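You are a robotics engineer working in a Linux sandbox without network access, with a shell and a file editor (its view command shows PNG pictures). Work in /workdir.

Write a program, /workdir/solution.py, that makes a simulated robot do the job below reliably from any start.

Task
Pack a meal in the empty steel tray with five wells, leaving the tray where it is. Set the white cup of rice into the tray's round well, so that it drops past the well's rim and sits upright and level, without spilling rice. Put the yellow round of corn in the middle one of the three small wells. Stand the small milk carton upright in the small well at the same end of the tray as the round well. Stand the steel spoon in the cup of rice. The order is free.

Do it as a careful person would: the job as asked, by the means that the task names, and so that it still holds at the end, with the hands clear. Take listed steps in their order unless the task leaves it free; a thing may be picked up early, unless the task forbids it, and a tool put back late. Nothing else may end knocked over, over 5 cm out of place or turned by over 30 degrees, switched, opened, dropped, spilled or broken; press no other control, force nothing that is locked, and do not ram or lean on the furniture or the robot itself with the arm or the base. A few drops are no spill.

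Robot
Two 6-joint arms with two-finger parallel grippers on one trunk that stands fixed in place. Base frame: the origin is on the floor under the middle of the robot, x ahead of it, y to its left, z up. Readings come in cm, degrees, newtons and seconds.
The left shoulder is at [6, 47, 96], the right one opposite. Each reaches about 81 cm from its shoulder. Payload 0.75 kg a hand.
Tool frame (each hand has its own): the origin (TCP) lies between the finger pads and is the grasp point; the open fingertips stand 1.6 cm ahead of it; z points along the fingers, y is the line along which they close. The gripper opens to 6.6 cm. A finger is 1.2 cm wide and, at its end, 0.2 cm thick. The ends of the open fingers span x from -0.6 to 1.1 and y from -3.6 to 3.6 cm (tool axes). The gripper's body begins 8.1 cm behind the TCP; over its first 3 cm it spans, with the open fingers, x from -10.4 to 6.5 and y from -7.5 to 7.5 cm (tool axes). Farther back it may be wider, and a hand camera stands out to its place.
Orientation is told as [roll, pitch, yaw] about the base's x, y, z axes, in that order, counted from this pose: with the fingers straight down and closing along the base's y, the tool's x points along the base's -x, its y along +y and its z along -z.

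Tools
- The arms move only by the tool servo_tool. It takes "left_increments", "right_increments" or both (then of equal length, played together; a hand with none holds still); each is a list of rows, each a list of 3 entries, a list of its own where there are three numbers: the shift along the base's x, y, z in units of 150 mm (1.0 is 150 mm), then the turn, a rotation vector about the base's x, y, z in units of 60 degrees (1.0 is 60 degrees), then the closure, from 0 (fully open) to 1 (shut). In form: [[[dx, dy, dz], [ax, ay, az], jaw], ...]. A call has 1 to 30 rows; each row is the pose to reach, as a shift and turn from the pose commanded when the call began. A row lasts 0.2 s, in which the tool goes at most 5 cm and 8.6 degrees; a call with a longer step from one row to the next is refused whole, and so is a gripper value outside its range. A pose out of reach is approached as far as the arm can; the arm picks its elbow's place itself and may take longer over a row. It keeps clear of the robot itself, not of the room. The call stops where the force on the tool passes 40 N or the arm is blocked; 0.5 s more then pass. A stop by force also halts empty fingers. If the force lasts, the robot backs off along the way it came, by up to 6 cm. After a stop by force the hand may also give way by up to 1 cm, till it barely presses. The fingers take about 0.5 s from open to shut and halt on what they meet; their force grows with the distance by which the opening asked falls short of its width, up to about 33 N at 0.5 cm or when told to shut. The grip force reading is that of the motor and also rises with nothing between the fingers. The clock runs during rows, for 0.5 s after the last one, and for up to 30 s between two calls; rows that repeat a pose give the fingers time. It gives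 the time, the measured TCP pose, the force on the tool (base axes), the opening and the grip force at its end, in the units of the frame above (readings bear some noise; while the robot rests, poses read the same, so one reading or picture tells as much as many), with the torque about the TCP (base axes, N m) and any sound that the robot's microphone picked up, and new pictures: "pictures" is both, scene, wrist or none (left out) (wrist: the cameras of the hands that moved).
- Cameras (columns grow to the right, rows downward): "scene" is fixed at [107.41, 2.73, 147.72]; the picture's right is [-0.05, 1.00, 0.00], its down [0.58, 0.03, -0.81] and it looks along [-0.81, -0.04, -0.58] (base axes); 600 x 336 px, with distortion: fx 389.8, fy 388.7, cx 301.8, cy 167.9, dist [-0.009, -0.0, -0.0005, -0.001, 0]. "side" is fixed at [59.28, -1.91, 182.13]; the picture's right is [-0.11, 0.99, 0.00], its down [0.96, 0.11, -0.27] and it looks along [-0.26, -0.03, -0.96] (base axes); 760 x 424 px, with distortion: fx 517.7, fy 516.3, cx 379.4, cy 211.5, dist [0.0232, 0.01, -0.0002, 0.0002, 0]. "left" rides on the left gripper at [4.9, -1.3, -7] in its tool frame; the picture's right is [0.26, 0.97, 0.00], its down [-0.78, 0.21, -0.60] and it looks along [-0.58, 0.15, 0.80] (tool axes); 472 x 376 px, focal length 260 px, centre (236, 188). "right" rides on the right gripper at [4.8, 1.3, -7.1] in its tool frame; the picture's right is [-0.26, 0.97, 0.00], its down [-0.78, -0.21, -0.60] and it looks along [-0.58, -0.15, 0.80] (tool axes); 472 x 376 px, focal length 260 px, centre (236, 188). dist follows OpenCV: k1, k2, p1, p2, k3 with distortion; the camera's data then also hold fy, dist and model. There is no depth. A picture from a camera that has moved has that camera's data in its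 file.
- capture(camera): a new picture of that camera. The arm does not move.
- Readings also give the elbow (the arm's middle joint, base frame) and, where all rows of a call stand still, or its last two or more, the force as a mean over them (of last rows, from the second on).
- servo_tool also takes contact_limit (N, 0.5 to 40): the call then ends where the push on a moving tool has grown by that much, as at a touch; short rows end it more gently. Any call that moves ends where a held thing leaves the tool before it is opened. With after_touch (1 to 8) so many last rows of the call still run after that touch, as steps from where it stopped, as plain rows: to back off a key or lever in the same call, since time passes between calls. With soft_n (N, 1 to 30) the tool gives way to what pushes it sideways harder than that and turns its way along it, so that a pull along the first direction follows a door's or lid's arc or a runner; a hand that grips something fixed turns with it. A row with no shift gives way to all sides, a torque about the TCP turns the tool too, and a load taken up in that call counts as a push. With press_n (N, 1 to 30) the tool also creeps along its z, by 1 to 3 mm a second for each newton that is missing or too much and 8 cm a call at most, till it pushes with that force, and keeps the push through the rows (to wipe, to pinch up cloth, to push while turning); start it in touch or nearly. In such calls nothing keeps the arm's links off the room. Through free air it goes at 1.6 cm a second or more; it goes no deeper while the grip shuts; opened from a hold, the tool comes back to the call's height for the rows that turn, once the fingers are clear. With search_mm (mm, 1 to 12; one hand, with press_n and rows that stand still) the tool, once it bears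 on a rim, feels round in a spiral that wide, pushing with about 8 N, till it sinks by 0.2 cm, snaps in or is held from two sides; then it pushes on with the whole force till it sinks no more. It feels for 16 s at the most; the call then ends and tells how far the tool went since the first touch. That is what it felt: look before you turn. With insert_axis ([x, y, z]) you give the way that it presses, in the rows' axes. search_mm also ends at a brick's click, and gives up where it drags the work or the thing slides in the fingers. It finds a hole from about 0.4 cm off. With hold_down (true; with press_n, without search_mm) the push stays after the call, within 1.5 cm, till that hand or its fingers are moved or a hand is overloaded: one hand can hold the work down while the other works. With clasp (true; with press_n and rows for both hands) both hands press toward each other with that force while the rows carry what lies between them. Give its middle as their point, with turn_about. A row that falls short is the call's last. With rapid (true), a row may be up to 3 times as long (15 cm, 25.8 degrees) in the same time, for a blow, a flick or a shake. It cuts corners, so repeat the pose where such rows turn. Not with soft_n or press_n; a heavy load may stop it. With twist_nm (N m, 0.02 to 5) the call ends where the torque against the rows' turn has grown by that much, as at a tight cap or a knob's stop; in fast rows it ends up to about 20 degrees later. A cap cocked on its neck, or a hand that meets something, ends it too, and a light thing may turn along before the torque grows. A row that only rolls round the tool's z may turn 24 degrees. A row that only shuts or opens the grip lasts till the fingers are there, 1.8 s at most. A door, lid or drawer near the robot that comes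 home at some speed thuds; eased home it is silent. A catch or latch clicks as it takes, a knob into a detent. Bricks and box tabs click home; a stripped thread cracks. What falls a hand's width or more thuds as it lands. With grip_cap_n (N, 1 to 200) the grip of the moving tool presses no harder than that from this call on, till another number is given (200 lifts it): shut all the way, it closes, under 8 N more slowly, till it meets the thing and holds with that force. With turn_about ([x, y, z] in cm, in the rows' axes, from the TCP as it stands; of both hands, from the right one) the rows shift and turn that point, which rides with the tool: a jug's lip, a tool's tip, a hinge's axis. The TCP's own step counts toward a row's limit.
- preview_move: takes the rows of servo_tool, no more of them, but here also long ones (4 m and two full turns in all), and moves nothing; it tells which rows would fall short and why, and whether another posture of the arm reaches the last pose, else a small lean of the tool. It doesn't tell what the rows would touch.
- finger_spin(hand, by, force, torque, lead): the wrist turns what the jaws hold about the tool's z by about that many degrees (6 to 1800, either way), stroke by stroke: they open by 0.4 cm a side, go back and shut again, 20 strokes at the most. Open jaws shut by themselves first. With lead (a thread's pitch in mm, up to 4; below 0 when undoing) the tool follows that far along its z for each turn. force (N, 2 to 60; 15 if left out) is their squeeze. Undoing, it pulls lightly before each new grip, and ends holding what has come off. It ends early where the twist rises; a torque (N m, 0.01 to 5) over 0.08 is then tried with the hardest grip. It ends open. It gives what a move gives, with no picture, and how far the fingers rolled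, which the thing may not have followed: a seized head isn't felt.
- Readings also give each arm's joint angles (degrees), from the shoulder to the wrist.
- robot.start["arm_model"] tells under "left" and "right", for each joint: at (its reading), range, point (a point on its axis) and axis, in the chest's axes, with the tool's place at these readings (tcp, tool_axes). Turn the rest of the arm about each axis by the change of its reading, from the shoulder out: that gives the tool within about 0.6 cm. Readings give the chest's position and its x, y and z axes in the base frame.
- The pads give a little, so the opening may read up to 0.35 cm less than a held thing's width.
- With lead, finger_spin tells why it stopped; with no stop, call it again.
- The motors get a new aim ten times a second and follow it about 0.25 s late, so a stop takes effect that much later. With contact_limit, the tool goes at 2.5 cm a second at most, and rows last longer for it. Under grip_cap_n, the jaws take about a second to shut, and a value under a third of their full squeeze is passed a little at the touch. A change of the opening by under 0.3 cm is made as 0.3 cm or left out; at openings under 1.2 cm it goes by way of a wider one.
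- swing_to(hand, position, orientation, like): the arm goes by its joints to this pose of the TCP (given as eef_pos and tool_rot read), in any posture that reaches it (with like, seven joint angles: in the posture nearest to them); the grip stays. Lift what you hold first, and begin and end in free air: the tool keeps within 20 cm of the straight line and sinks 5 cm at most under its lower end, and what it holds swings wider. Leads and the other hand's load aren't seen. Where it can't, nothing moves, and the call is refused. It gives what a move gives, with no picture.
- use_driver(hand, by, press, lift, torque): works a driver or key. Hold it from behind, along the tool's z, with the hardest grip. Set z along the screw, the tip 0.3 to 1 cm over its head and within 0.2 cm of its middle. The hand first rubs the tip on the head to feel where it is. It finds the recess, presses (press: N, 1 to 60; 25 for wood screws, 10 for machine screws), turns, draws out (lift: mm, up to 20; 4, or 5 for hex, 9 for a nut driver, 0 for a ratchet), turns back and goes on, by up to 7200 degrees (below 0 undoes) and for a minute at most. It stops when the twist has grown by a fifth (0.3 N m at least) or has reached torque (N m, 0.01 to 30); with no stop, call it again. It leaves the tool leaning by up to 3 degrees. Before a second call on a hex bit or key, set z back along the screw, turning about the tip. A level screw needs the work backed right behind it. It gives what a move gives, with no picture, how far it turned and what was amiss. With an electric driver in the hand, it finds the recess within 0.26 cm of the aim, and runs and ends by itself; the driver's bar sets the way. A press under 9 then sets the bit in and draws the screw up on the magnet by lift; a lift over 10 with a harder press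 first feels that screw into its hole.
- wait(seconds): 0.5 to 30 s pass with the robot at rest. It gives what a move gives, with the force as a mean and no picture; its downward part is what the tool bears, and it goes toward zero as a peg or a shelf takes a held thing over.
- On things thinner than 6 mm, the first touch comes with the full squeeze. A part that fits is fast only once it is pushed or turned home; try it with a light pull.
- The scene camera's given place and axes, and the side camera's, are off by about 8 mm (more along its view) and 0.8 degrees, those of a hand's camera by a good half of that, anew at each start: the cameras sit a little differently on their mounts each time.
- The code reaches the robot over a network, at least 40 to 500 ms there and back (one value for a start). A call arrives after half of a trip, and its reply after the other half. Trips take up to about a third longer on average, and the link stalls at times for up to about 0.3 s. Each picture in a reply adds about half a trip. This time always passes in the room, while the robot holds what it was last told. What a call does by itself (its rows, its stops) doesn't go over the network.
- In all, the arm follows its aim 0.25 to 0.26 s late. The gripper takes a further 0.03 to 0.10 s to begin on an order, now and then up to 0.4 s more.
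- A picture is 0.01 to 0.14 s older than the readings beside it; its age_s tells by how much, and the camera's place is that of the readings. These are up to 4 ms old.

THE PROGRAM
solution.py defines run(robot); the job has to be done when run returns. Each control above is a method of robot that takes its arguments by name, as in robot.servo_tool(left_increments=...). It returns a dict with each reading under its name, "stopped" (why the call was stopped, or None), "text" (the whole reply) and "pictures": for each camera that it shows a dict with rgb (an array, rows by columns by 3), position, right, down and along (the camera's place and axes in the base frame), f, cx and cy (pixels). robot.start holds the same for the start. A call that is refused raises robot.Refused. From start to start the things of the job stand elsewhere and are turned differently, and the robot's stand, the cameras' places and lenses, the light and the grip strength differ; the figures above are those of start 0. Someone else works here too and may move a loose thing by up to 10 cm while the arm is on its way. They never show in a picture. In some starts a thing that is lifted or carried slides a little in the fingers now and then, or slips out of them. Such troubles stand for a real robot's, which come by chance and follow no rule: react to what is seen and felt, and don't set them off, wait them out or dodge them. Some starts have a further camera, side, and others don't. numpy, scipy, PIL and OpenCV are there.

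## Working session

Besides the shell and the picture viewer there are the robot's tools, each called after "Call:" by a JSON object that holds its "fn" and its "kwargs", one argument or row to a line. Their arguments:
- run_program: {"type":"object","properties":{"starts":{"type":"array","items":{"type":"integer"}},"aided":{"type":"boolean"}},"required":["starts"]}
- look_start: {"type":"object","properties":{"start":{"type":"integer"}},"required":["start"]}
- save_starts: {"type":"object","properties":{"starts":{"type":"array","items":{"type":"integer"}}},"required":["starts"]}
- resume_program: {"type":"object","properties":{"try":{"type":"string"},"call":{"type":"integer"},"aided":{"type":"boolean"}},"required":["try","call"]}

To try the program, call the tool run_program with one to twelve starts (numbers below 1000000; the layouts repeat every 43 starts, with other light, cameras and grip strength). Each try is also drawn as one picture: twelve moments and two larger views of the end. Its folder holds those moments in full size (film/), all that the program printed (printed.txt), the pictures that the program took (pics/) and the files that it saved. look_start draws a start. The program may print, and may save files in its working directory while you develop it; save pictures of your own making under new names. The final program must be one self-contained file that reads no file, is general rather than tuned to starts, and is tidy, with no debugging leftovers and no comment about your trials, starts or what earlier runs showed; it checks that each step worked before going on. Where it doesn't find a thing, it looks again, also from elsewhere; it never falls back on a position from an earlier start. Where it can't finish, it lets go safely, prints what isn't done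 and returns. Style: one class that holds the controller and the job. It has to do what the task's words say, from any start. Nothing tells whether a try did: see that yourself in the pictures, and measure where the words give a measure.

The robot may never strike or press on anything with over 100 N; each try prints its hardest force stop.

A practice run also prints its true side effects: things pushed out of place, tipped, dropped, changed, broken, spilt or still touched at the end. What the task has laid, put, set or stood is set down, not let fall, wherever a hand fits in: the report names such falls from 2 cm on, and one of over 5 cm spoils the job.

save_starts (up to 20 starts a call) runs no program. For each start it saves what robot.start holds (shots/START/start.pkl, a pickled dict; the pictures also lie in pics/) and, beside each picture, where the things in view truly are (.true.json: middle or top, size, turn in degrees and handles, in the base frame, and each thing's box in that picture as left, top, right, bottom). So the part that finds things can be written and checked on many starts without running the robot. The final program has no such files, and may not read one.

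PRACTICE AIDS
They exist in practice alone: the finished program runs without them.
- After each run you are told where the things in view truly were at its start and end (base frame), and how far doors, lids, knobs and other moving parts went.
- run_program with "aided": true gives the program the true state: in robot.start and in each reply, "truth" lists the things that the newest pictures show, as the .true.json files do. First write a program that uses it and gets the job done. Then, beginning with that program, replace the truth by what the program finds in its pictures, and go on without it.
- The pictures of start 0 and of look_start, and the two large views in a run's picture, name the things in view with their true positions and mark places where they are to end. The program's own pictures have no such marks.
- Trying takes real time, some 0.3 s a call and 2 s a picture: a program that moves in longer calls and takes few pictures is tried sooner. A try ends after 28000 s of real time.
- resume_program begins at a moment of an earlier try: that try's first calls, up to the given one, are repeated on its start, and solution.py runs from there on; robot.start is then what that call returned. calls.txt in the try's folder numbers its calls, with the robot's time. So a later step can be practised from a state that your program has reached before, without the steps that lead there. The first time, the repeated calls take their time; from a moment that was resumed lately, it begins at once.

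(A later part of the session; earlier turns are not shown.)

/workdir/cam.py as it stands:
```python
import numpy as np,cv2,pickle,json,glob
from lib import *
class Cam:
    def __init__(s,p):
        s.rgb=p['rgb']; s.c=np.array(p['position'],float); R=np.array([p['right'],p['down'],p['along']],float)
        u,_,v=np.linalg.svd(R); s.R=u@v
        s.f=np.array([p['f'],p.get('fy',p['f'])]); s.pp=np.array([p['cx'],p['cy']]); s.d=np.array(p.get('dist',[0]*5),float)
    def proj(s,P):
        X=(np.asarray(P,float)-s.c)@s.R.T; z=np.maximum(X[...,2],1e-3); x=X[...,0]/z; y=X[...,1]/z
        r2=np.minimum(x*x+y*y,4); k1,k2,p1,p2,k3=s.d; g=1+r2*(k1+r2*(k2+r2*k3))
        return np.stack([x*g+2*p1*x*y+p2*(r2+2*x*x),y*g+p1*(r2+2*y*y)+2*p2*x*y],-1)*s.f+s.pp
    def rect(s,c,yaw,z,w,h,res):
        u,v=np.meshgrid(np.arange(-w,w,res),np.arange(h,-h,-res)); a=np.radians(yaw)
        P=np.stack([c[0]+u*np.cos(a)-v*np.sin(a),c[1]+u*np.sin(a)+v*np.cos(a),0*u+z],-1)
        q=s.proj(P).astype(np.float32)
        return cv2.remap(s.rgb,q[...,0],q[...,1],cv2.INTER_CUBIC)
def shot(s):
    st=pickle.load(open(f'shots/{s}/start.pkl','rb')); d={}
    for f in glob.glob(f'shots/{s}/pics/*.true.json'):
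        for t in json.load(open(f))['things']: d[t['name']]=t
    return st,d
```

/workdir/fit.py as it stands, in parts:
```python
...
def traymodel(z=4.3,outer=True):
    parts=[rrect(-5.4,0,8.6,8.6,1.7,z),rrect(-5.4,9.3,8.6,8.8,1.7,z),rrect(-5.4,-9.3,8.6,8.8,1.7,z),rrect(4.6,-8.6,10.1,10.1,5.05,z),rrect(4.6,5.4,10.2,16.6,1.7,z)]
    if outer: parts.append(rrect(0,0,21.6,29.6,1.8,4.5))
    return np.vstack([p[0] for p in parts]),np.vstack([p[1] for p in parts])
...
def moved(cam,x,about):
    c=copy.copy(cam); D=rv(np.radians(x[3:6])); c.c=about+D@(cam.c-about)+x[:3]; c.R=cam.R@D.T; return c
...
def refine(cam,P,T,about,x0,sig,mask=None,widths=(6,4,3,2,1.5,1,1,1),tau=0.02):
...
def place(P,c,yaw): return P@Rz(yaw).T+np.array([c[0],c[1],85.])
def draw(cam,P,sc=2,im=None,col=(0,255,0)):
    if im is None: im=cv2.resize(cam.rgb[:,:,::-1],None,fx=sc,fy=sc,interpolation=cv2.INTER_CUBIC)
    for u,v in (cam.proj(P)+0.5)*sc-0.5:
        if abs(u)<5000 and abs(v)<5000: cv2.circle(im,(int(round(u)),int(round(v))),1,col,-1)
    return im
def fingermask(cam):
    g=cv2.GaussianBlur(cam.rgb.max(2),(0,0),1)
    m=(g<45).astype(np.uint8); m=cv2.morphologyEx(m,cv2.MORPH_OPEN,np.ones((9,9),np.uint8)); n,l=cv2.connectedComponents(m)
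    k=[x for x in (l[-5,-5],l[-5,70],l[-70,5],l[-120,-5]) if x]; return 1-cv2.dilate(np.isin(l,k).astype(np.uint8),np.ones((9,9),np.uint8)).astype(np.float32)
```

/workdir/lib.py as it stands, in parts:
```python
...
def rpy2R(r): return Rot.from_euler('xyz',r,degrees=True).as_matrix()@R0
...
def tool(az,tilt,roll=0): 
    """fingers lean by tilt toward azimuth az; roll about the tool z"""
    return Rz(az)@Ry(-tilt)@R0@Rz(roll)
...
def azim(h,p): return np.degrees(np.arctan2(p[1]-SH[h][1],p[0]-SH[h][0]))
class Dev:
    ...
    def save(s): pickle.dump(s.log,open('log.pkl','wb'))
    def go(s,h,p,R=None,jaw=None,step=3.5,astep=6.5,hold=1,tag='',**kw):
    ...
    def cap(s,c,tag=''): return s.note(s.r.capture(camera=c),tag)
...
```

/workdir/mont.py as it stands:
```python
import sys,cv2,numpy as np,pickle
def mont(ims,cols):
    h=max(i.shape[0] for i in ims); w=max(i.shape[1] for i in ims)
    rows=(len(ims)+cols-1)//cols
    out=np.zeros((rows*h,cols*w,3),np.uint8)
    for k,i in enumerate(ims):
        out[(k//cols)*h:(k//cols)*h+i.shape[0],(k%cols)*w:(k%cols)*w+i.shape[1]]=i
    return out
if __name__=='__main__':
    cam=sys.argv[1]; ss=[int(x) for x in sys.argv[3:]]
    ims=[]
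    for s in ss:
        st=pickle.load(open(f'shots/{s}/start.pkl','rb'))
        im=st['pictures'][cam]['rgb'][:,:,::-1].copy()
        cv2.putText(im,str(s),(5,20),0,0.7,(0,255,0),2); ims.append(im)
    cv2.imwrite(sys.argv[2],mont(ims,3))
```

Call:
{"fn": "run_program", "kwargs": {
  "starts": [1,9,11],
  "aided": true
}}

```text
start 1: the program ran to its end; ended at 52 s after 26 calls; force stops 0; side effects: none; picture: runs/004_start1/film.png
truly, at the start (base frame, cm): rice measuring cup middle [44.8, -18.4, 88.5], turned 87.0 degrees; left meal tray round well top [41.1, 0.4, 85.3], turned -90.0 degrees; corn round middle [47.4, 26.4, 86.8], turned 110.0 degrees; left meal tray middle small well top [49.7, 10.4, 85.3], turned -90.0 degrees; small plain milk carton middle [37.9, 23.0, 89.7], turned -126.0 degrees; left meal tray corner well top [40.4, 10.4, 85.3], turned -90.0 degrees; tasting spoon middle [31.7, -0.4, 85.2], turned 90.0 degrees; counter cloth middle [39.4, 36.9, 85.1], its own corners [[49.5, 30.9, 85.1], [49.4, 31.1, 85.3], [29.4, 31.4, 85.2], [29.4, 31.1, 85.1]], 52% lying open; steel meal tray middle [49.7, 5.0, 87.3], turned -90.0 degrees; label printer start button middle [58.3, 45.0, 93.2], slid to -0.0 (shut 0.0, open 0.5)
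truly, at the end (base frame, cm): rice measuring cup middle [44.8, -18.4, 88.5], turned 87.0 degrees; left meal tray round well top [41.1, 0.4, 85.3], turned -90.0 degrees; corn round middle [47.4, 26.4, 86.8], turned 110.0 degrees; left meal tray middle small well top [49.7, 10.4, 85.3], turned -90.0 degrees; small plain milk carton middle [37.9, 23.0, 89.7], turned -126.0 degrees; left meal tray corner well top [40.4, 10.4, 85.3], turned -90.0 degrees; tasting spoon middle [31.7, -0.4, 85.2], turned 90.0 degrees; counter cloth middle [39.4, 36.9, 85.1], its own corners [[49.5, 30.9, 85.1], [49.4, 31.1, 85.3], [29.4, 31.4, 85.2], [29.4, 31.1, 85.1]], 52% lying open; steel meal tray middle [49.7, 5.0, 87.3], turned -90.0 degrees; label printer start button middle [58.3, 45.0, 93.2], slid to -0.0 (shut 0.0, open 0.5); cup sealer lever middle [65.2, -40.0, 110.3], turned to -0.0 degrees (shut 0.0, open 63.0); cup sealer switch middle [48.7, -54.5, 89.0], turned to 0.0 degrees (shut 0.0, open 90.0)
truly, parts that move: label printer start button slides from 0 (shut) to 5 (open) mm: -0 at the start, -0 to -0 on the way, -0 at the end; cup sealer lever turns from 0 (shut) to 63 (open) degrees: -0 at the start, -0 to -0 on the way, -0 at the end; packing counter third column first drawer slides from 0 (shut) to 432 (open) mm: 0 at the start, 0 to 0 on the way, 0 at the end; cup sealer switch turns from 0 (shut) to 90 (open) degrees: 0 at the start, 0 to 0 on the way, 0 at the end
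19 101.  ] err [ 0.03 -0.14 -1.31] [-0.8  2.   0.4] F [15.2, 16.1, 2.7] w 6.6 0.1 q [49.3, 19.2, 0.0, 82.2, 2.1, 45.5, -1.8] 
look right t 24.1 cmd [ 35.55 -11.84 100.  ] err [ 0.05 -0.13 -1.01] [-0.4  1.6  0.2] F [13.5, 15.1, 1.9] w 6.6 0.1 q [49.3, 14.4, 0.0, 84.9, 1.2, 72.1, -1.1] 
back right t 26.2 cmd [ 28.52 -20.21 112.  ] err [ 0.17  0.06 -0.92] [-0.7  2.1  0.1] F [0.2, -1.4, -10.3] w 6.6 0.1 q [49.2, 0.6, 0.0, 79.6, 1.0, 101.7, -0.7] 
park right t 28.2 cmd [ 25. -35. 116.] err [0.38 0.22 0.65] [0.7 0.9 0. ] F [8.3, 7.6, 8.8] w 6.6 0.0 q [31.3, -20.7, 0.0, 90.4, 1.2, 110.9, -0.7] 
look left t 30.4 cmd [ 33.84  20.24 112.  ] err [-0.07  0.33  0.27] [-0.3  0.6  0.5] F [-13.6, 13.5, -13.8] w 6.6 0.1 q [43.3, 6.4, 0.0, 69.9, 0.6, 104.0, 0.0] 
look left t 32.1 cmd [ 36.72  17.47 104.  ] err [-0.09  0.1   0.74] [-0.7  0.3  0.3] F [2.3, -1.5, 7.5] w 6.6 0.0 q [43.5, 9.2, 0.0, 80.9, 0.7, 84.7, -0.1] 
look left t 33.9 cmd [ 39.61  14.7  104.  ] err [ 0.11 -0.08 -1.18] [ 0.8  1.7 -0.2] F [16.3, -14.0, 5.5] w 6.6 0.0 q [43.5, 9.2, 0.0, 86.3, 0.8, 66.4, -0.7] 
look left t 35.4 cmd [ 39.61  14.7  100.  ] err [ 0.01  0.02 -0.21] [ 0.1  0.9 -0.1] F [7.8, -6.7, 4.7] w 6.6 0.1 q [43.6, 9.1, 0.0, 92.5, 0.8, 59.1, -0.7] 
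look left t 36.9 cmd [ 39.61  14.7  104.  ] err [-0.12  0.09 -1.84] [ 1.3  2.1 -0.1] F [0.5, 1.3, -9.5] w 6.6 0.2 q [43.6, 9.1, 0.0, 87.6, 0.7, 65.8, -0.6] 
look left t 39.2 cmd [ 39.61  14.7  104.  ] err [-0.13  0.09 -1.3 ] [ 1.1  2.3 -0.2] F [-4.3, 2.6, -8.9] w 6.6 0.0 q [43.4, 9.0, 0.0, 86.6, 1.1, 66.9, -35.8] 
look left t 42.5 cmd [ 39.61  14.7  104.  ] err [ 0.21 -0.03 -1.18] [ 0.7  1.1 -0.2] F [9.0, -7.2, 0.4] w 6.6 0.1 q [43.5, 8.9, 0.0, 86.7, 0.5, 65.7, 34.3] 
look left t 44.6 cmd [ 42.32  20.41 102.  ] err [-0.09 -0.1  -1.11] [ 0.5  1.8 -0. ] F [15.4, -12.7, 3.5] w 6.6 0.2 q [36.1, 6.2, 0.0, 93.9, 0.8, 61.6, -0.4] 
look left t 46.5 cmd [ 34.01  11.76 102.  ] err [-0.19  0.32 -0.97] [ 0.5  1.4 -0. ] F [-3.2, 6.3, -7.9] w 6.6 0.1 q [51.1, 5.4, 0.0, 94.9, 1.0, 61.1, -0.8] 
look left t 48.3 cmd [ 41.05  13.32 101.  ] err [-0.02  0.   -0.76] [ 0.5  1.5 -0.6] F [10.0, -11.5, 3.2] w 6.6 0.1 q [43.4, 5.4, 0.0, 101.0, 1.8, 40.1, -1.9] 
look left t 50.2 cmd [ 33.84  20.24 100.  ] err [ 0.2  -0.12 -0.74] [ 0.1  1.1 -0.2] F [12.6, -11.6, 1.6] w 6.6 0.1 q [43.4, 1.0, 0.0, 102.3, 0.9, 67.7, -0.9] 
back left t 52.1 cmd [ 31.23  22.75 112.  ] err [ 0.06 -0.07 -0.43] [-0.   1.1 -0.1] F [-6.5, 5.2, -10.2] w 6.6 0.0 q [43.4, -0.1, 0.0, 79.5, 0.8, 101.4, -0.5]

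start 9: the program ran to its end; ended at 55 s after 26 calls; force stops 0; side effects: none; picture: runs/004_start9/film.png
truly, at the start (base frame, cm): rice measuring cup middle [40.2, -17.1, 88.5], turned -172.0 degrees; left meal tray round well top [49.8, 0.4, 85.3], turned -90.0 degrees; corn round middle [48.2, 21.8, 86.8], turned 179.0 degrees; left meal tray middle small well top [58.4, 10.4, 85.3], turned -90.0 degrees; small plain milk carton middle [34.9, 18.3, 89.7], turned -156.0 degrees; left meal tray corner well top [49.1, 10.4, 85.3], turned -90.0 degrees; tasting spoon middle [35.0, -1.8, 85.2], turned -119.0 degrees; counter cloth middle [39.4, 36.9, 85.1], its own corners [[49.5, 30.9, 85.1], [49.4, 31.1, 85.3], [29.4, 31.4, 85.2], [29.4, 31.1, 85.1]], 52% lying open; steel meal tray middle [58.4, 5.0, 87.3], turned -90.0 degrees; label printer start button middle [58.3, 45.0, 93.2], slid to -0.0 (shut 0.0, open 0.5)
truly, at the end (base frame, cm): rice measuring cup middle [40.2, -17.1, 88.5], turned -172.0 degrees; left meal tray round well top [49.8, 0.4, 85.3], turned -90.0 degrees; corn round middle [48.2, 21.8, 86.8], turned 179.0 degrees; left meal tray middle small well top [58.4, 10.4, 85.3], turned -90.0 degrees; small plain milk carton middle [34.9, 18.3, 89.7], turned -156.0 degrees; left meal tray corner well top [49.1, 10.4, 85.3], turned -90.0 degrees; tasting spoon middle [35.0, -1.8, 85.2], turned -119.0 degrees; counter cloth middle [39.4, 36.9, 85.1], its own corners [[49.5, 30.9, 85.1], [49.4, 31.1, 85.3], [29.4, 31.4, 85.2], [29.4, 31.1, 85.1]], 52% lying open; label printer start button middle [58.3, 45.0, 93.2], slid to -0.0 (shut 0.0, open 0.5); steel meal tray middle [58.4, 5.0, 87.3], turned -90.0 degrees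; cup sealer lever middle [65.2, -40.0, 110.3], turned to -0.0 degrees (shut 0.0, open 63.0); cup sealer switch middle [48.7, -54.5, 89.0], turned to 0.0 degrees (shut 0.0, open 90.0)
truly, parts that move: label printer start button slides from 0 (shut) to 5 (open) mm: -0 at the start, -0 to -0 on the way, -0 at the end; cup sealer lever turns from 0 (shut) to 63 (open) degrees: -0 at the start, -0 to -0 on the way, -0 at the end; packing counter third column first drawer slides from 0 (shut) to 432 (open) mm: 0 at the start, 0 to 0 on the way, 0 at the end; sealing film roll turns from 0 (shut) to 360 (open) degrees: 0 at the start, 0 to 0 on the way, 0 at the end; cup sealer switch turns from 0 (shut) to 90 (open) degrees: 0 at the start, 0 to 0 on the way, 0 at the end
0.27 -2.11] [-1.1  2.3  0.4] F [18.9, 19.0, 2.8] w 6.61 0.0 q [44.1, 32.3, 0.0, 62.3, 1.7, 52.9, -1.5] 
look right t 25.2 cmd [ 42.78 -10.5  100.  ] err [-0.   -0.17 -1.36] [-0.5  1.9  0.1] F [10.0, 9.5, -1.0] w 6.61 0.0 q [44.2, 26.9, 0.0, 66.3, 1.1, 78.5, -0.7] 
back right t 27.6 cmd [ 30.84 -22.35 112.  ] err [ 0.24  0.2  -0.25] [0.3 1.3 0.1] F [8.1, 8.6, 4.0] w 6.61 0.1 q [44.1, 0.3, 0.0, 78.6, 1.1, 101.8, -0.6] 
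park right t 29.6 cmd [ 25. -35. 116.] err [0.38 0.17 0.35] [0.8 0.8 0. ] F [8.4, 7.8, 8.3] w 6.61 0.1 q [31.2, -21.0, 0.0, 91.1, 1.2, 110.3, -0.8] 
look left t 32.0 cmd [ 41.23  18.76 112.  ] err [ 0.01  0.29 -0.03] [-0.4  0.7  0.2] F [-19.2, 15.4, -16.4] w 6.61 0.0 q [38.1, 22.5, 0.0, 47.0, 0.8, 110.8, -0.2] 
look left t 33.8 cmd [ 44.35  16.26 104.  ] err [-0.03  0.21  0.44] [-0.6  0.4  0.1] F [5.2, -2.5, 7.0] w 6.61 0.1 q [38.2, 23.5, 0.0, 60.5, 0.7, 91.0, -0.4] 
look left t 35.6 cmd [ 47.48  13.76 104.  ] err [ 0.06  0.   -1.68] [ 0.8  2.2 -0.3] F [19.9, -14.7, 5.7] w 6.61 0.1 q [38.3, 22.8, 0.0, 67.1, 1.0, 72.3, -0.9] 
look left t 37.2 cmd [ 47.48  13.76 100.  ] err [-0.02  0.09 -1.36] [ 0.7  2.  -0.4] F [15.9, -12.5, 4.1] w 6.61 0.1 q [38.3, 22.9, 0.0, 74.2, 1.0, 65.0, -1.1] 
look left t 38.8 cmd [ 47.48  13.76 104.  ] err [-0.1   0.11 -2.09] [ 1.   2.5 -0.6] F [-2.7, 3.3, -9.5] w 6.61 0.1 q [38.3, 22.6, 0.0, 68.1, 1.1, 71.9, -1.1] 
look left t 41.2 cmd [ 47.48  13.76 104.  ] err [-0.14  0.08 -1.62] [ 0.7  2.6 -0.2] F [-6.2, 4.4, -9.4] w 6.61 0.1 q [38.3, 22.6, 0.0, 67.4, 1.3, 72.5, -35.8] 
look left t 44.6 cmd [ 47.48  13.76 104.  ] err [ 0.15  0.03 -1.63] [ 0.8  1.3 -0.1] F [12.2, -9.8, 2.8] w 6.61 0.0 q [38.5, 22.4, 0.0, 67.9, 0.3, 71.3, 34.6] 
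look left t 46.8 cmd [ 49.67  19.69 102.  ] err [-0.03  0.02 -1.47] [ 0.6  2.1 -0.2] F [19.3, -12.3, 3.5] w 6.61 0.1 q [31.7, 19.2, 0.0, 76.3, 0.8, 66.7, -0.7] 
look left t 48.8 cmd [ 42.16  10.33 102.  ] err [-0.07  0.28 -1.44] [ 0.8  1.8 -0.3] F [2.8, -1.5, -3.7] w 6.61 0.0 q [44.8, 18.5, 0.0, 77.3, 1.1, 66.1, -1.0] 
look left t 50.5 cmd [ 49.04  12.51 101.  ] err [-0.14  0.05 -1.57] [ 0.7  1.8 -0.6] F [16.1, -12.1, 2.2] w 6.61 0.0 q [38.4, 17.8, 0.0, 84.9, 1.4, 44.3, -1.5] 
look left t 52.5 cmd [ 41.23  18.76 100.  ] err [-0.04 -0.06 -0.9 ] [ 0.1  1.4 -0.5] F [14.5, -12.6, 0.6] w 6.61 0.1 q [38.4, 12.9, 0.0, 86.9, 1.0, 71.4, -1.0] 
back left t 54.7 cmd [ 33.31  25.11 112.  ] err [ 0.16 -0.15 -0.9 ] [ 0.4  1.9 -0.3] F [-0.8, 0.0, -10.1] w 6.61 0.0 q [38.2, 0.6, 0.0, 79.6, 0.8, 101.6, -0.6]

start 11: the program ran to its end; ended at 47 s after 26 calls; force stops 0; side effects: none; picture: runs/004_start11/film.png
truly, at the start (base frame, cm): rice measuring cup middle [36.4, -23.7, 88.5], turned -100.0 degrees; left meal tray round well top [40.0, -4.6, 85.3], turned -90.0 degrees; corn round middle [41.9, 18.0, 86.8], turned 104.0 degrees; left meal tray middle small well top [48.6, 5.4, 85.3], turned -90.0 degrees; small plain milk carton middle [34.6, 15.8, 89.7], turned 28.0 degrees; left meal tray corner well top [39.3, 5.4, 85.3], turned -90.0 degrees; tasting spoon middle [35.9, -14.3, 85.2], turned 176.0 degrees; steel meal tray middle [48.6, 0.0, 87.3], turned -90.0 degrees; counter cloth middle [39.4, 31.8, 85.1], its own corners [[49.5, 25.9, 85.1], [49.4, 26.1, 85.3], [29.4, 26.4, 85.2], [29.5, 26.1, 85.1]], 52% lying open; cup sealer lever middle [65.2, -45.0, 110.3], turned to -0.0 degrees (shut 0.0, open 63.0)
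truly, at the end (base frame, cm): rice measuring cup middle [36.4, -23.7, 88.5], turned -100.0 degrees; left meal tray round well top [40.0, -4.6, 85.3], turned -90.0 degrees; corn round middle [41.9, 18.0, 86.8], turned 104.0 degrees; left meal tray middle small well top [48.6, 5.4, 85.3], turned -90.0 degrees; small plain milk carton middle [34.6, 15.8, 89.7], turned 28.0 degrees; left meal tray corner well top [39.3, 5.4, 85.3], turned -90.0 degrees; tasting spoon middle [35.9, -14.3, 85.2], turned 176.0 degrees; counter cloth middle [39.4, 31.8, 85.1], its own corners [[49.5, 25.9, 85.1], [49.4, 26.1, 85.3], [29.4, 26.4, 85.2], [29.5, 26.1, 85.1]], 52% lying open; steel meal tray middle [48.6, 0.0, 87.3], turned -90.0 degrees; label printer start button middle [58.3, 40.0, 93.2], slid to -0.0 (shut 0.0, open 0.5); cup sealer lever middle [65.2, -45.0, 110.3], turned to -0.0 degrees (shut 0.0, open 63.0); cup sealer switch middle [48.7, -59.5, 89.0], turned to 0.0 degrees (shut 0.0, open 90.0)
truly, parts that move: cup sealer lever turns from 0 (shut) to 63 (open) degrees: -0 at the start, -0 to -0 on the way, -0 at the end; label printer start button slides from 0 (shut) to 5 (open) mm: -0 at the start, -0 to -0 on the way, -0 at the end; packing counter third column first drawer slides from 0 (shut) to 432 (open) mm: 0 at the start, 0 to 0 on the way, 0 at the end; cup sealer switch turns from 0 (shut) to 90 (open) degrees: 0 at the start, 0 to 0 on the way, 0 at the end
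0.05 -0.13 -1.24] [-0.8  1.8  0.4] F [12.5, 13.0, 3.0] w 6.59 0.1 q [47.2, 10.8, 0.0, 94.4, 1.7, 41.6, -1.7] 
look right t 22.2 cmd [ 33.83 -16.3  100.  ] err [ 0.08  0.04 -0.76] [-0.2  1.5  0.4] F [11.6, 13.0, 0.5] w 6.59 0.0 q [47.2, 6.1, 0.0, 95.9, 1.2, 69.2, -1.2] 
back right t 23.9 cmd [ 29.51 -21.07 112.  ] err [ 0.08  0.05 -0.96] [-0.6  1.9 -0.1] F [1.1, 0.5, -9.5] w 6.59 0.0 q [47.1, 0.3, 0.0, 80.1, 1.1, 101.4, -0.4] 
park right t 25.7 cmd [ 25. -35. 116.] err [0.23 0.31 0.2 ] [0.6 0.6 0.1] F [9.9, 7.6, 8.6] w 6.59 0.1 q [31.9, -21.3, 0.0, 91.7, 0.9, 109.8, -0.2] 
look left t 27.9 cmd [ 33.83  16.3  112.  ] err [-0.23  0.29  0.18] [-0.5  0.9  0.3] F [-13.6, 14.8, -12.7] w 6.59 0.1 q [47.3, 12.6, 0.0, 61.7, 1.0, 106.2, 0.0] 
look left t 29.4 cmd [ 36.51  13.34 104.  ] err [-0.12  0.15  0.67] [-0.8  0.7  0.2] F [1.5, -2.7, 7.0] w 6.59 0.0 q [47.3, 14.9, 0.0, 72.9, 1.1, 87.1, -0.3] 
look left t 30.9 cmd [ 39.2   10.37 104.  ] err [ 0.11 -0.02 -1.33] [ 0.9  2.1 -0.1] F [15.4, -15.2, 5.3] w 6.59 0.1 q [47.3, 14.9, 0.0, 78.5, 1.1, 68.8, -0.7] 
look left t 32.2 cmd [ 39.2   10.37 100.  ] err [-0.03  0.11 -0.7 ] [0.5 1.6 0. ] F [9.6, -10.0, 4.7] w 6.59 0.0 q [47.4, 14.8, 0.0, 85.2, 1.1, 61.4, -0.7] 
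look left t 33.4 cmd [ 39.2   10.37 104.  ] err [-0.12  0.13 -1.84] [ 1.4  2.4 -0.1] F [-0.4, -0.3, -9.0] w 6.59 0.0 q [47.4, 14.8, 0.0, 79.5, 1.1, 68.4, -0.7] 
look left t 35.6 cmd [ 39.2   10.37 104.  ] err [-0.1   0.1  -1.31] [1.2 2.7 0.1] F [-0.4, -1.0, -5.1] w 6.59 0.1 q [47.3, 14.8, 0.0, 78.5, 1.3, 69.5, -35.5] 
look left t 38.6 cmd [ 39.2   10.37 104.  ] err [ 0.18 -0.01 -1.29] [ 0.9  1.4 -0.4] F [13.3, -13.2, 3.7] w 6.59 0.3 q [47.3, 14.6, 0.0, 79.0, 0.9, 68.0, 33.9] 
look left t 40.5 cmd [ 42.3   15.88 102.  ] err [-0.01 -0.08 -1.14] [ 0.5  2.  -0.1] F [14.4, -12.7, 3.6] w 6.59 0.1 q [40.3, 11.8, 0.0, 86.5, 1.1, 63.6, -0.7] 
look left t 42.2 cmd [ 33.41   7.83 102.  ] err [-0.09  0.42 -0.97] [ 1.   1.7 -0.1] F [-4.4, 6.7, -8.3] w 6.59 0.0 q [54.3, 10.8, 0.0, 87.5, 1.2, 63.5, -1.1] 
look left t 43.7 cmd [ 40.54   8.89 101.  ] err [-0.16  0.03 -1.09] [ 1.2  1.7 -0.8] F [13.2, -14.1, 1.9] w 6.59 0.1 q [47.5, 10.7, 0.0, 94.1, 1.5, 42.1, -1.8] 
look left t 45.4 cmd [ 33.83  16.3  100.  ] err [ 0.08  0.01 -0.71] [0.4 1.7 0.1] F [10.1, -9.9, -0.7] w 6.59 0.0 q [47.2, 6.2, 0.0, 95.6, 1.1, 69.8, -0.8] 
back left t 47.0 cmd [ 29.51  21.07 112.  ] err [ 0.17 -0.1  -0.89] [ 0.6  2.  -0.3] F [-0.3, -0.7, -9.6] w 6.59 0.1 q [47.1, 0.6, 0.0, 79.5, 1.0, 101.7, -0.8]
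```

```bash
cd /workdir; cat > t3.py <<'E'
from fit import *
from mont import mont
import sys
P0,T0=traymodel(outer=True); ims=[]; out=[]
for run in sys.argv[1:]:
    log=pickle.load(open(f'runs/{run}/log.pkl','rb'))
    t=[t for r in log for t in r['truth'] if t['name']=='steel meal tray'][0]
    P=place(P0,t['centre'],t['yaw']); T=T0@Rz(t['yaw']).T
    for h in ('right','left'):
      prev=None
      for r in log:
        if r['tag']!='look' or h not in r['pictures']: continue
        cam=Cam(r['pictures'][h]); about=np.array(r[h+'_eef_pos']); best=None; m=fingermask(cam); Rt=rpy2R(r[h+'_tool_rot']); A=Rz(azim(h,about))
        rng=np.random.default_rng(0)
        for k in range(14 if prev is None else 5):
            x0=np.r_[0,0,0,rng.normal(0,2.5,3)] if prev is None or k>0 else prev
            x,q=refine(cam,P,T,about,x0,[1.5,1.5,1.5,5,5,5],m,widths=(8,5,3,2,1,1))
            if best is None or q>best[1]: best=(x,q)
        x=best[0]; prev=x
        print(run,h,'q',round(best[1],2),'armframe dp',np.round(A.T@x[:3],2),'dr',np.round(A.T@x[3:],1),' tool dp',np.round(Rt.T@x[:3],2),'dr',np.round(Rt.T@x[3:],1),r[h+'_joint angles'][1::2],r[h+'_joint angles'][6])
        ims.append(draw(moved(cam,x,about),P,1)); out.append((run,h,x,best[1],r[h+'_joint angles'],about,Rt))
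cv2.imwrite('v/a.png',mont(ims[::6][:8],4)); pickle.dump(out,open('err.pkl','wb'))
E
time python3 t3.py 004_start1 004_start9 004_start11
```

```text
004_start1 right q 0.68 armframe dp [ 0.5   0.31 -0.24] dr [-1.1 -1.4  0.3]  tool dp [-0.5   0.31  0.25] dr [ 1.1 -1.4 -0.4] [25.4, 41.5, 113.3] 0.0
004_start1 right q 0.67 armframe dp [ 0.46  0.4  -0.44] dr [-1.3 -1.7  0.5]  tool dp [-0.42  0.38  0.48] dr [ 1.3 -1.7 -0.6] [25.3, 57.2, 92.5] -0.6
004_start1 right q 0.61 armframe dp [ 0.54  0.51 -0.3 ] dr [-1.4 -2.   0.8]  tool dp [-0.43  0.5   0.46] dr [ 1.1 -1.9 -1.2] [24.5, 64.1, 73.7] -1.3
004_start1 right q 0.46 armframe dp [ 0.61  0.55 -0.34] dr [-1.3 -2.   1.3]  tool dp [-0.48  0.54  0.52] dr [ 0.9 -2.  -1.6] [24.3, 72.1, 65.8] -1.5
004_start1 right q 0.62 armframe dp [ 0.56  0.53 -0.28] dr [-1.5 -1.9  0.8]  tool dp [-0.46  0.52  0.45] dr [ 1.2 -1.9 -1.2] [24.3, 64.9, 73.4] -1.4
004_start1 right q 0.51 armframe dp [ 0.52  0.57 -0.09] dr [-1.5 -1.4  0.5]  tool dp [-0.06  0.73  0.26] dr [ 0.2 -1.9 -0.9] [24.2, 64.9, 72.8] 34.5
004_start1 right q 0.65 armframe dp [ 0.42  0.72 -0.07] dr [-1.6 -1.7  0.4]  tool dp [-0.72  0.36  0.21] dr [ 2.1 -0.6 -0.9] [24.2, 63.8, 74.4] -36.0
004_start1 right q 0.48 armframe dp [ 0.58  0.6  -0.34] dr [-1.1 -2.2  0.5]  tool dp [-0.45  0.59  0.51] dr [ 0.9 -2.2 -0.9] [20.8, 73.8, 67.5] -1.5
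004_start1 right q 0.46 armframe dp [ 0.37  0.54 -0.3 ] dr [-1.5 -2.   0.6]  tool dp [-0.26  0.53  0.41] dr [ 1.3 -1.9 -1.1] [19.9, 74.7, 67.3] -1.2
004_start1 right q 0.54 armframe dp [0.51 0.73 0.08] dr [-1.3 -1.9  0.8]  tool dp [-0.47  0.73  0.22] dr [ 0.7 -1.8 -1.4] [19.2, 82.2, 45.5] -1.8
004_start1 right q 0.57 armframe dp [ 0.38  0.5  -0.45] dr [-1.3 -1.9  0.8]  tool dp [-0.31  0.49  0.51] dr [ 1.2 -1.9 -1. ] [14.4, 84.9, 72.1] -1.1
004_start1 left q 0.67 armframe dp [ 0.41  0.26 -0.39] dr [ 0.8 -0.8  1.8]  tool dp [-0.41  0.26  0.39] dr [-0.8 -0.8 -1.8] [6.4, 69.9, 104.0] 0.0
004_start1 left q 0.64 armframe dp [ 0.33  0.38 -0.34] dr [ 0.3 -0.9  1.3]  tool dp [-0.3   0.38  0.37] dr [-0.4 -0.9 -1.3] [9.2, 80.9, 84.7] -0.1
004_start1 left q 0.43 armframe dp [ 0.42  0.22 -0.09] dr [ 0.  -0.7  1.2]  tool dp [-0.38  0.23  0.21] dr [-0.4 -0.7 -1.2] [9.2, 86.3, 66.4] -0.7
004_start1 left q 0.52 armframe dp [ 0.5   0.27 -0.39] dr [-0.1 -1.2  0.5]  tool dp [-0.34  0.28  0.53] dr [-0.1 -1.2 -0.5] [9.1, 92.5, 59.1] -0.7
004_start1 left q 0.52 armframe dp [ 0.36  0.3  -0.2 ] dr [-0.2 -1.   1.1]  tool dp [-0.29  0.3   0.29] dr [-0.2 -1.  -1.1] [9.1, 87.6, 65.8] -0.6
004_start1 left q 0.56 armframe dp [ 0.53 -0.02 -0.21] dr [ 0.3 -0.9  1.6]  tool dp [-0.37  0.25  0.37] dr [-1.2 -0.3 -1.4] [9.0, 86.6, 66.9] -35.8
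004_start1 left q 0.45 armframe dp [ 0.21  0.2  -0.26] dr [ 0.4 -0.9  1.3]  tool dp [-0.21  0.1   0.32] dr [-0.1 -1.2 -1.1] [8.9, 86.7, 65.7] 34.3
004_start1 left q 0.43 armframe dp [ 0.13  0.31 -0.11] dr [ 0.1 -0.8  1. ]  tool dp [-0.09  0.31  0.14] dr [-0.4 -0.8 -0.9] [6.2, 93.9, 61.6] -0.4
004_start1 left q 0.47 armframe dp [ 0.45  0.08 -0.15] dr [ 0.3 -0.7  1.3]  tool dp [-0.38  0.09  0.28] dr [-0.7 -0.7 -1.1] [5.4, 94.9, 61.1] -0.8
004_start1 left q 0.53 armframe dp [ 0.44  0.17 -0.21] dr [-0.4 -1.4  0.5]  tool dp [-0.25  0.18  0.42] dr [ 0.  -1.5 -0.6] [5.4, 101.0, 40.1] -1.9
004_start1 left q 0.52 armframe dp [ 0.55  0.61 -0.85] dr [ 0.4 -1.5 -0.1]  tool dp [-0.41  0.62  0.92] dr [-0.4 -1.5  0.2] [1.0, 102.3, 67.7] -0.9
004_start9 right q 0.65 armframe dp [-0.64 -0.58  0.74] dr [-1.4  1.6  1.2]  tool dp [ 0.64 -0.57 -0.75] dr [ 1.4  1.6 -1.1] [28.8, 36.0, 115.6] 0.1
004_start9 right q 0.6 armframe dp [-0.82 -0.54  0.47] dr [-1.5  1.4  1.2]  tool dp [ 0.78 -0.54 -0.54] dr [ 1.4  1.4 -1.3] [37.8, 36.8, 101.2] 0.0
004_start9 right q 0.56 armframe dp [-0.85 -0.53  0.  ] dr [-1.7  1.1  1.2]  tool dp [ 0.8  -0.52 -0.29] dr [ 1.2  1.2 -1.6] [40.2, 34.8, 85.9] -0.5
004_start9 right q 0.4 armframe dp [-0.88 -0.24 -0.07] dr [-3.2  0.6  1.3]  tool dp [ 0.86 -0.24 -0.2 ] dr [ 2.6  0.7 -2.2] [39.7, 47.1, 75.8] -0.6
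004_start9 right q 0.49 armframe dp [-0.88 -0.46 -0.07] dr [-1.9  0.8  1.2]  tool dp [ 0.85 -0.45 -0.24] dr [ 1.4  0.9 -1.7] [40.0, 35.3, 85.3] -0.6
004_start9 right q 0.45 armframe dp [-0.7   0.04  0.33] dr [-2.1  1.9  0.8]  tool dp [ 0.48 -0.27 -0.55] dr [ 2.5  0.6 -1.4] [40.2, 35.9, 84.5] 34.3
004_start9 right q 0.63 armframe dp [-0.8  -0.83  0.2 ] dr [-1.7  1.4  0.9]  tool dp [ 1.04 -0.27 -0.46] dr [ 0.3  1.9 -1.4] [42.1, 32.3, 87.2] -35.4
004_start9 right q 0.38 armframe dp [-1.24  0.09  0.  ] dr [-3.   0.7  0.6]  tool dp [ 1.18  0.1  -0.38] dr [ 2.7  0.7 -1.5] [35.2, 50.8, 76.3] -0.9
004_start9 right q 0.33 armframe dp [-0.85 -0.46  0.05] dr [-1.8  1.1  1.2]  tool dp [ 0.8  -0.45 -0.31] dr [ 1.3  1.2 -1.7] [34.2, 52.5, 75.5] -0.9
004_start9 right q 0.44 armframe dp [-0.94 -0.42 -0.34] dr [-1.8  1.   1.6]  tool dp [ 0.98 -0.42 -0.23] dr [ 0.6  1.  -2.2] [32.3, 62.3, 52.9] -1.5
004_start9 right q 0.43 armframe dp [-1.1  -0.19  0.02] dr [-2.1  0.5  0.9]  tool dp [ 1.08 -0.18 -0.18] dr [ 1.9  0.5 -1.1] [26.9, 66.3, 78.5] -0.7
004_start9 left q 0.71 armframe dp [-0.9   0.74  0.18] dr [-1.4  3.2 -1.6]  tool dp [ 0.9   0.73 -0.19] dr [1.4 3.3 1.5] [22.5, 47.0, 110.8] -0.2
004_start9 left q 0.61 armframe dp [-0.85  0.77  0.12] dr [-1.5  3.4 -1.2]  tool dp [ 0.84  0.77 -0.21] dr [1.6 3.4 1. ] [23.5, 60.5, 91.0] -0.4
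004_start9 left q 0.58 armframe dp [-0.79  0.82 -0.27] dr [-1.2  3.4 -1.2]  tool dp [ 0.84  0.82 -0.  ] dr [1.5 3.4 0.7] [22.8, 67.1, 72.3] -0.9
004_start9 left q 0.53 armframe dp [-0.85  0.8  -0.41] dr [-1.1  3.  -1.1]  tool dp [0.94 0.79 0.12] dr [1.4 3.  0.6] [22.9, 74.2, 65.0] -1.1
004_start9 left q 0.58 armframe dp [-0.78  0.78 -0.26] dr [-1.3  3.4 -1.2]  tool dp [ 0.83  0.78 -0.  ] dr [1.6 3.4 0.7] [22.6, 68.1, 71.9] -1.1
004_start9 left q 0.52 armframe dp [-0.81  0.87 -0.39] dr [-0.9  2.8 -0.7]  tool dp [1.23 0.2  0.12] dr [2.5 1.7 0.3] [22.6, 67.4, 72.5] -35.8
004_start9 left q 0.52 armframe dp [-0.74  0.31 -0.34] dr [-0.7  3.5 -0.7]  tool dp [0.49 0.71 0.08] dr [-1.3  3.3  0.4] [22.4, 67.9, 71.3] 34.6
004_start9 left q 0.42 armframe dp [-0.87  0.66 -0.37] dr [-1.2  3.  -0.8]  tool dp [0.94 0.67 0.08] dr [1.3 3.  0.3] [19.2, 76.3, 66.7] -0.7
004_start9 left q 0.41 armframe dp [-0.92  0.63 -0.35] dr [-0.7  3.3 -0.6]  tool dp [0.98 0.63 0.03] dr [0.9 3.3 0.3] [18.5, 77.3, 66.1] -1.0
004_start9 left q 0.49 armframe dp [-0.71  0.75 -0.77] dr [-0.4  3.2 -0.4]  tool dp [1.02 0.76 0.25] dr [0.6 3.2 0.1] [17.8, 84.9, 44.3] -1.5
004_start9 left q 0.53 armframe dp [-0.92  0.73 -0.12] dr [-1.1  3.2 -1.1]  tool dp [ 0.93  0.73 -0.03] dr [1.3 3.2 0.8] [12.9, 86.9, 71.4] -1.0
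004_start11 right q 0.72 armframe dp [-0.12 -0.64 -0.28] dr [-1.3 -0.5  0.3]  tool dp [ 0.12 -0.65  0.27] dr [ 1.3 -0.5 -0.3] [12.7, 61.5, 106.0] -0.1
004_start11 right q 0.66 armframe dp [-0.15 -0.52 -0.5 ] dr [-1.5 -1.   0.5]  tool dp [ 0.19 -0.53  0.48] dr [ 1.5 -1.  -0.7] [14.7, 73.4, 86.8] -0.4
004_start11 right q 0.65 armframe dp [-0.01 -0.38 -0.59] dr [-1.5 -1.1  0.6]  tool dp [ 0.19 -0.39  0.55] dr [ 1.2 -1.  -1.1] [14.7, 78.9, 68.5] -1.0
004_start11 right q 0.51 armframe dp [ 0.12 -0.37 -0.61] dr [-1.7 -1.   1.2]  tool dp [ 0.08 -0.38  0.61] dr [ 1.2 -0.9 -1.6] [14.6, 85.3, 61.3] -1.2
004_start11 right q 0.64 armframe dp [-0.03 -0.38 -0.59] dr [-1.5 -1.1  0.6]  tool dp [ 0.21 -0.39  0.55] dr [ 1.3 -1.1 -1. ] [14.6, 79.8, 68.0] -1.2
004_start11 right q 0.49 armframe dp [-0.3   0.05 -0.46] dr [-1.7 -0.5  0.4]  tool dp [ 0.38 -0.2   0.34] dr [ 0.9 -1.2 -0.9] [14.4, 79.6, 67.8] 34.4
004_start11 right q 0.66 armframe dp [ 0.3  -0.36 -0.18] dr [-1.7 -0.6  0.4]  tool dp [ 0.02 -0.43  0.25] dr [ 1.6  0.4 -0.9] [14.4, 78.8, 69.1] -35.6
004_start11 right q 0.57 armframe dp [ 0.02 -0.3  -0.65] dr [-1.4 -1.1  0.6]  tool dp [ 0.18 -0.31  0.61] dr [ 1.1 -1.1 -1. ] [11.7, 86.5, 63.5] -0.9
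004_start11 right q 0.39 armframe dp [-0.1  -0.35 -0.57] dr [-1.6 -0.9  0.3]  tool dp [ 0.27 -0.36  0.51] dr [ 1.4 -0.9 -0.8] [11.3, 87.2, 63.4] -0.9
004_start11 right q 0.57 armframe dp [ 0.07 -0.22 -0.49] dr [-1.3 -0.9  0.7]  tool dp [ 0.21 -0.23  0.45] dr [ 0.7 -0.9 -1.3] [10.8, 94.4, 41.6] -1.7
004_start11 right q 0.56 armframe dp [-0.17 -0.39 -0.54] dr [-1.4 -1.   0.6]  tool dp [ 0.25 -0.4   0.51] dr [ 1.3 -0.9 -0.9] [6.1, 95.9, 69.2] -1.2
004_start11 left q 0.65 armframe dp [ 0.51 -0.51 -0.07] dr [ 2.4 -0.9 -0.6]  tool dp [-0.5  -0.51  0.07] dr [-2.4 -0.9  0.6] [12.6, 61.7, 106.2] 0.0
004_start11 left q 0.65 armframe dp [ 0.29 -0.19  0.09] dr [ 2.1 -1.1 -1.8]  tool dp [-0.3  -0.19 -0.06] dr [-1.9 -1.   2. ] [14.9, 72.9, 87.1] -0.3
004_start11 left q 0.54 armframe dp [ 0.26 -0.4   0.25] dr [ 2.4 -1.  -1.8]  tool dp [-0.32 -0.41 -0.15] dr [-1.7 -1.   2.5] [14.9, 78.5, 68.8] -0.7
004_start11 left q 0.57 armframe dp [ 0.31 -0.38  0.17] dr [ 2.3 -1.2 -2.5]  tool dp [-0.35 -0.39 -0.06] dr [-1.3 -1.2  3.1] [14.8, 85.2, 61.4] -0.7
004_start11 left q 0.56 armframe dp [ 0.29 -0.41  0.2 ] dr [ 2.4 -1.1 -1.9]  tool dp [-0.33 -0.41 -0.1 ] dr [-1.7 -1.   2.5] [14.8, 79.5, 68.4] -0.7
004_start11 left q 0.55 armframe dp [ 0.06 -0.6  -0.04] dr [ 2.5 -1.3 -1.7]  tool dp [-0.38 -0.47  0.07] dr [-2.3  0.   2.4] [14.8, 78.5, 69.5] -35.5
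004_start11 left q 0.47 armframe dp [ 0.45 -0.39  0.28] dr [ 3.1 -0.8 -1.7]  tool dp [-0.2  -0.62 -0.12] dr [-1.5 -2.   2.6] [14.6, 79.0, 68.0] 33.9
004_start11 left q 0.44 armframe dp [ 0.11 -0.47  0.27] dr [ 2.6 -1.  -1.9]  tool dp [-0.19 -0.48 -0.22] dr [-1.8 -0.9  2.7] [11.8, 86.5, 63.6] -0.7
004_start11 left q 0.49 armframe dp [ 0.37 -0.55  0.26] dr [ 2.7 -0.8 -2.1]  tool dp [-0.44 -0.55 -0.12] dr [-1.9 -0.8  2.9] [10.8, 87.5, 63.5] -1.1
004_start11 left q 0.55 armframe dp [ 0.22 -0.68  0.15] dr [ 2.8 -1.4 -2.5]  tool dp [-0.27 -0.68  0.01] dr [-1.  -1.3  3.7] [10.7, 94.1, 42.1] -1.8
004_start11 left q 0.56 armframe dp [ 0.57 -0.12 -0.35] dr [ 2.3 -1.8 -2.9]  tool dp [-0.52 -0.12  0.44] dr [-1.9 -1.7  3.2] [6.2, 95.6, 69.8] -0.8
real	0m14.269s
user	0m13.074s
sys	0m0.196s
```

View /workdir/v/a.png

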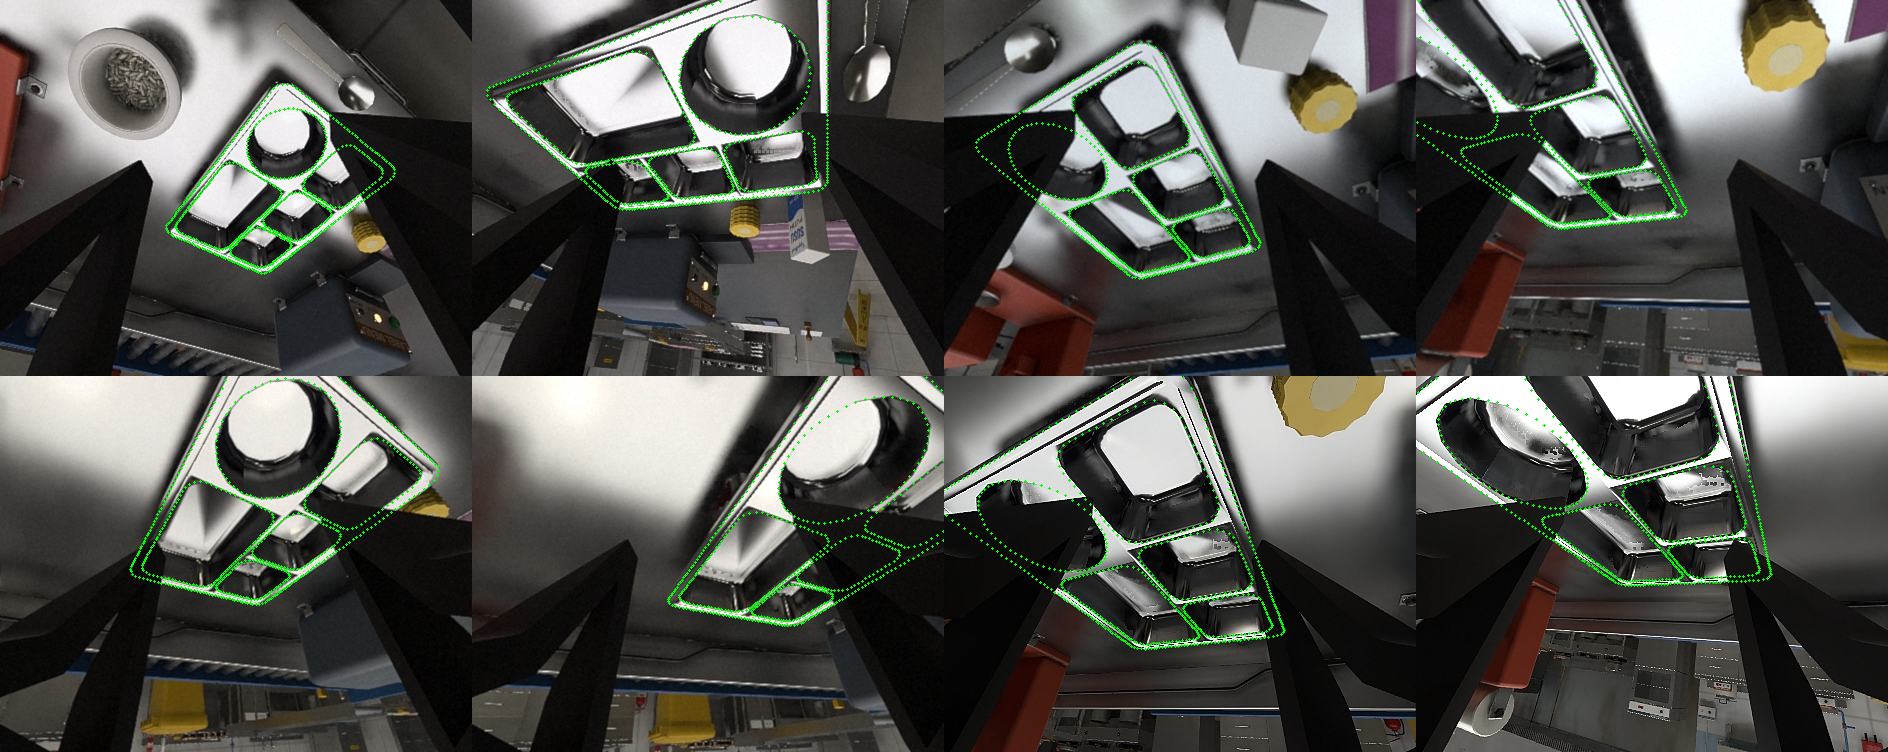

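```bash
cd /workdir; cat > solution.py <<'E'
import sys; sys.path.insert(0,'/workdir')
from lib import *
def run(robot):
    sys.stdout=open('out.txt','w')
    d=Dev(robot)
    d.go('left',[25,35,116],tool(-30,0),tag='park')
    d.go('right',[22,-30,116],tool(45,0),tag='park')
    # fingers over the glare, for their outline
    for h,p,R in (('right',[44,-12,104],tool(45,-10,0)),):
        d.go(h,[36,-16,106],tool(45,-15,180*0),tag='fing',pictures='wrist')
        for j in (0.25,0.5,0.75): d.go(h,d.cmd[h][0],jaw=j,hold=2,tag='fing',pictures='wrist')
        d.go(h,d.cmd[h][0],jaw=0,hold=2)
    # the right hand looks at the left one
    d.go('right',[30,-18,112],tool(45,0))
    d.go('right',[34,-6,112],tool(80,45),tag='view')
    for roll in (0,45,90,135):
        d.go('left',[37,17,108],tool(-90,0,roll-90),tag='pose'); d.cap('right','hand')
    d.cap('scene','hand'); d.cap('side','hand')
    d.go('left',[37,17,108],tool(-90,0,0),jaw=1,tag='pose'); d.cap('right','hand')
    d.go('left',[37,17,108],tool(-90,0,-90),jaw=1,tag='pose'); d.cap('right','hand')
    d.save(); sys.stdout.flush()
E
```

```text
(no output)
```

Call:
{"fn": "run_program", "kwargs": {
  "starts": [11],
  "aided": true
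}}

```text
start 11: the program ran to its end; ended at 34 s after 23 calls; force stops 0; side effects: none; picture: runs/005_start11/film.png
truly, at the start (base frame, cm): rice measuring cup middle [36.4, -23.7, 88.5], turned -100.0 degrees; left meal tray round well top [40.0, -4.6, 85.3], turned -90.0 degrees; corn round middle [41.9, 18.0, 86.8], turned 104.0 degrees; left meal tray middle small well top [48.6, 5.4, 85.3], turned -90.0 degrees; small plain milk carton middle [34.6, 15.8, 89.7], turned 28.0 degrees; left meal tray corner well top [39.3, 5.4, 85.3], turned -90.0 degrees; tasting spoon middle [35.9, -14.3, 85.2], turned 176.0 degrees; steel meal tray middle [48.6, 0.0, 87.3], turned -90.0 degrees; counter cloth middle [39.4, 31.8, 85.1], its own corners [[49.5, 25.9, 85.1], [49.4, 26.1, 85.3], [29.4, 26.4, 85.2], [29.5, 26.1, 85.1]], 52% lying open; cup sealer lever middle [65.2, -45.0, 110.3], turned to -0.0 degrees (shut 0.0, open 63.0)
truly, at the end (base frame, cm): rice measuring cup middle [36.4, -23.7, 88.5], turned -100.0 degrees; left meal tray round well top [40.0, -4.6, 85.3], turned -90.0 degrees; corn round middle [41.9, 18.0, 86.8], turned 104.0 degrees; left meal tray middle small well top [48.6, 5.4, 85.3], turned -90.0 degrees; small plain milk carton middle [34.6, 15.8, 89.7], turned 28.0 degrees; left meal tray corner well top [39.3, 5.4, 85.3], turned -90.0 degrees; tasting spoon middle [35.9, -14.3, 85.2], turned 176.0 degrees; counter cloth middle [39.4, 31.8, 85.1], its own corners [[49.5, 25.9, 85.1], [49.4, 26.1, 85.3], [29.4, 26.4, 85.2], [29.5, 26.1, 85.1]], 52% lying open; steel meal tray middle [48.6, 0.0, 87.3], turned -90.0 degrees; label printer start button middle [58.3, 40.0, 93.2], slid to -0.0 (shut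 0.0, open 0.5); packing counter third column first drawer middle [48.2, 10.0, 67.1], slid to 0.0 (shut 0.0, open 43.2)
truly, parts that move: cup sealer lever turns from 0 (shut) to 63 (open) degrees: -0 at the start, -0 to -0 on the way, -0 at the end; label printer start button slides from 0 (shut) to 5 (open) mm: -0 at the start, -0 to -0 on the way, -0 at the end; packing counter third column first drawer slides from 0 (shut) to 432 (open) mm: 0 at the start, 0 to 0 on the way, 0 at the end
```

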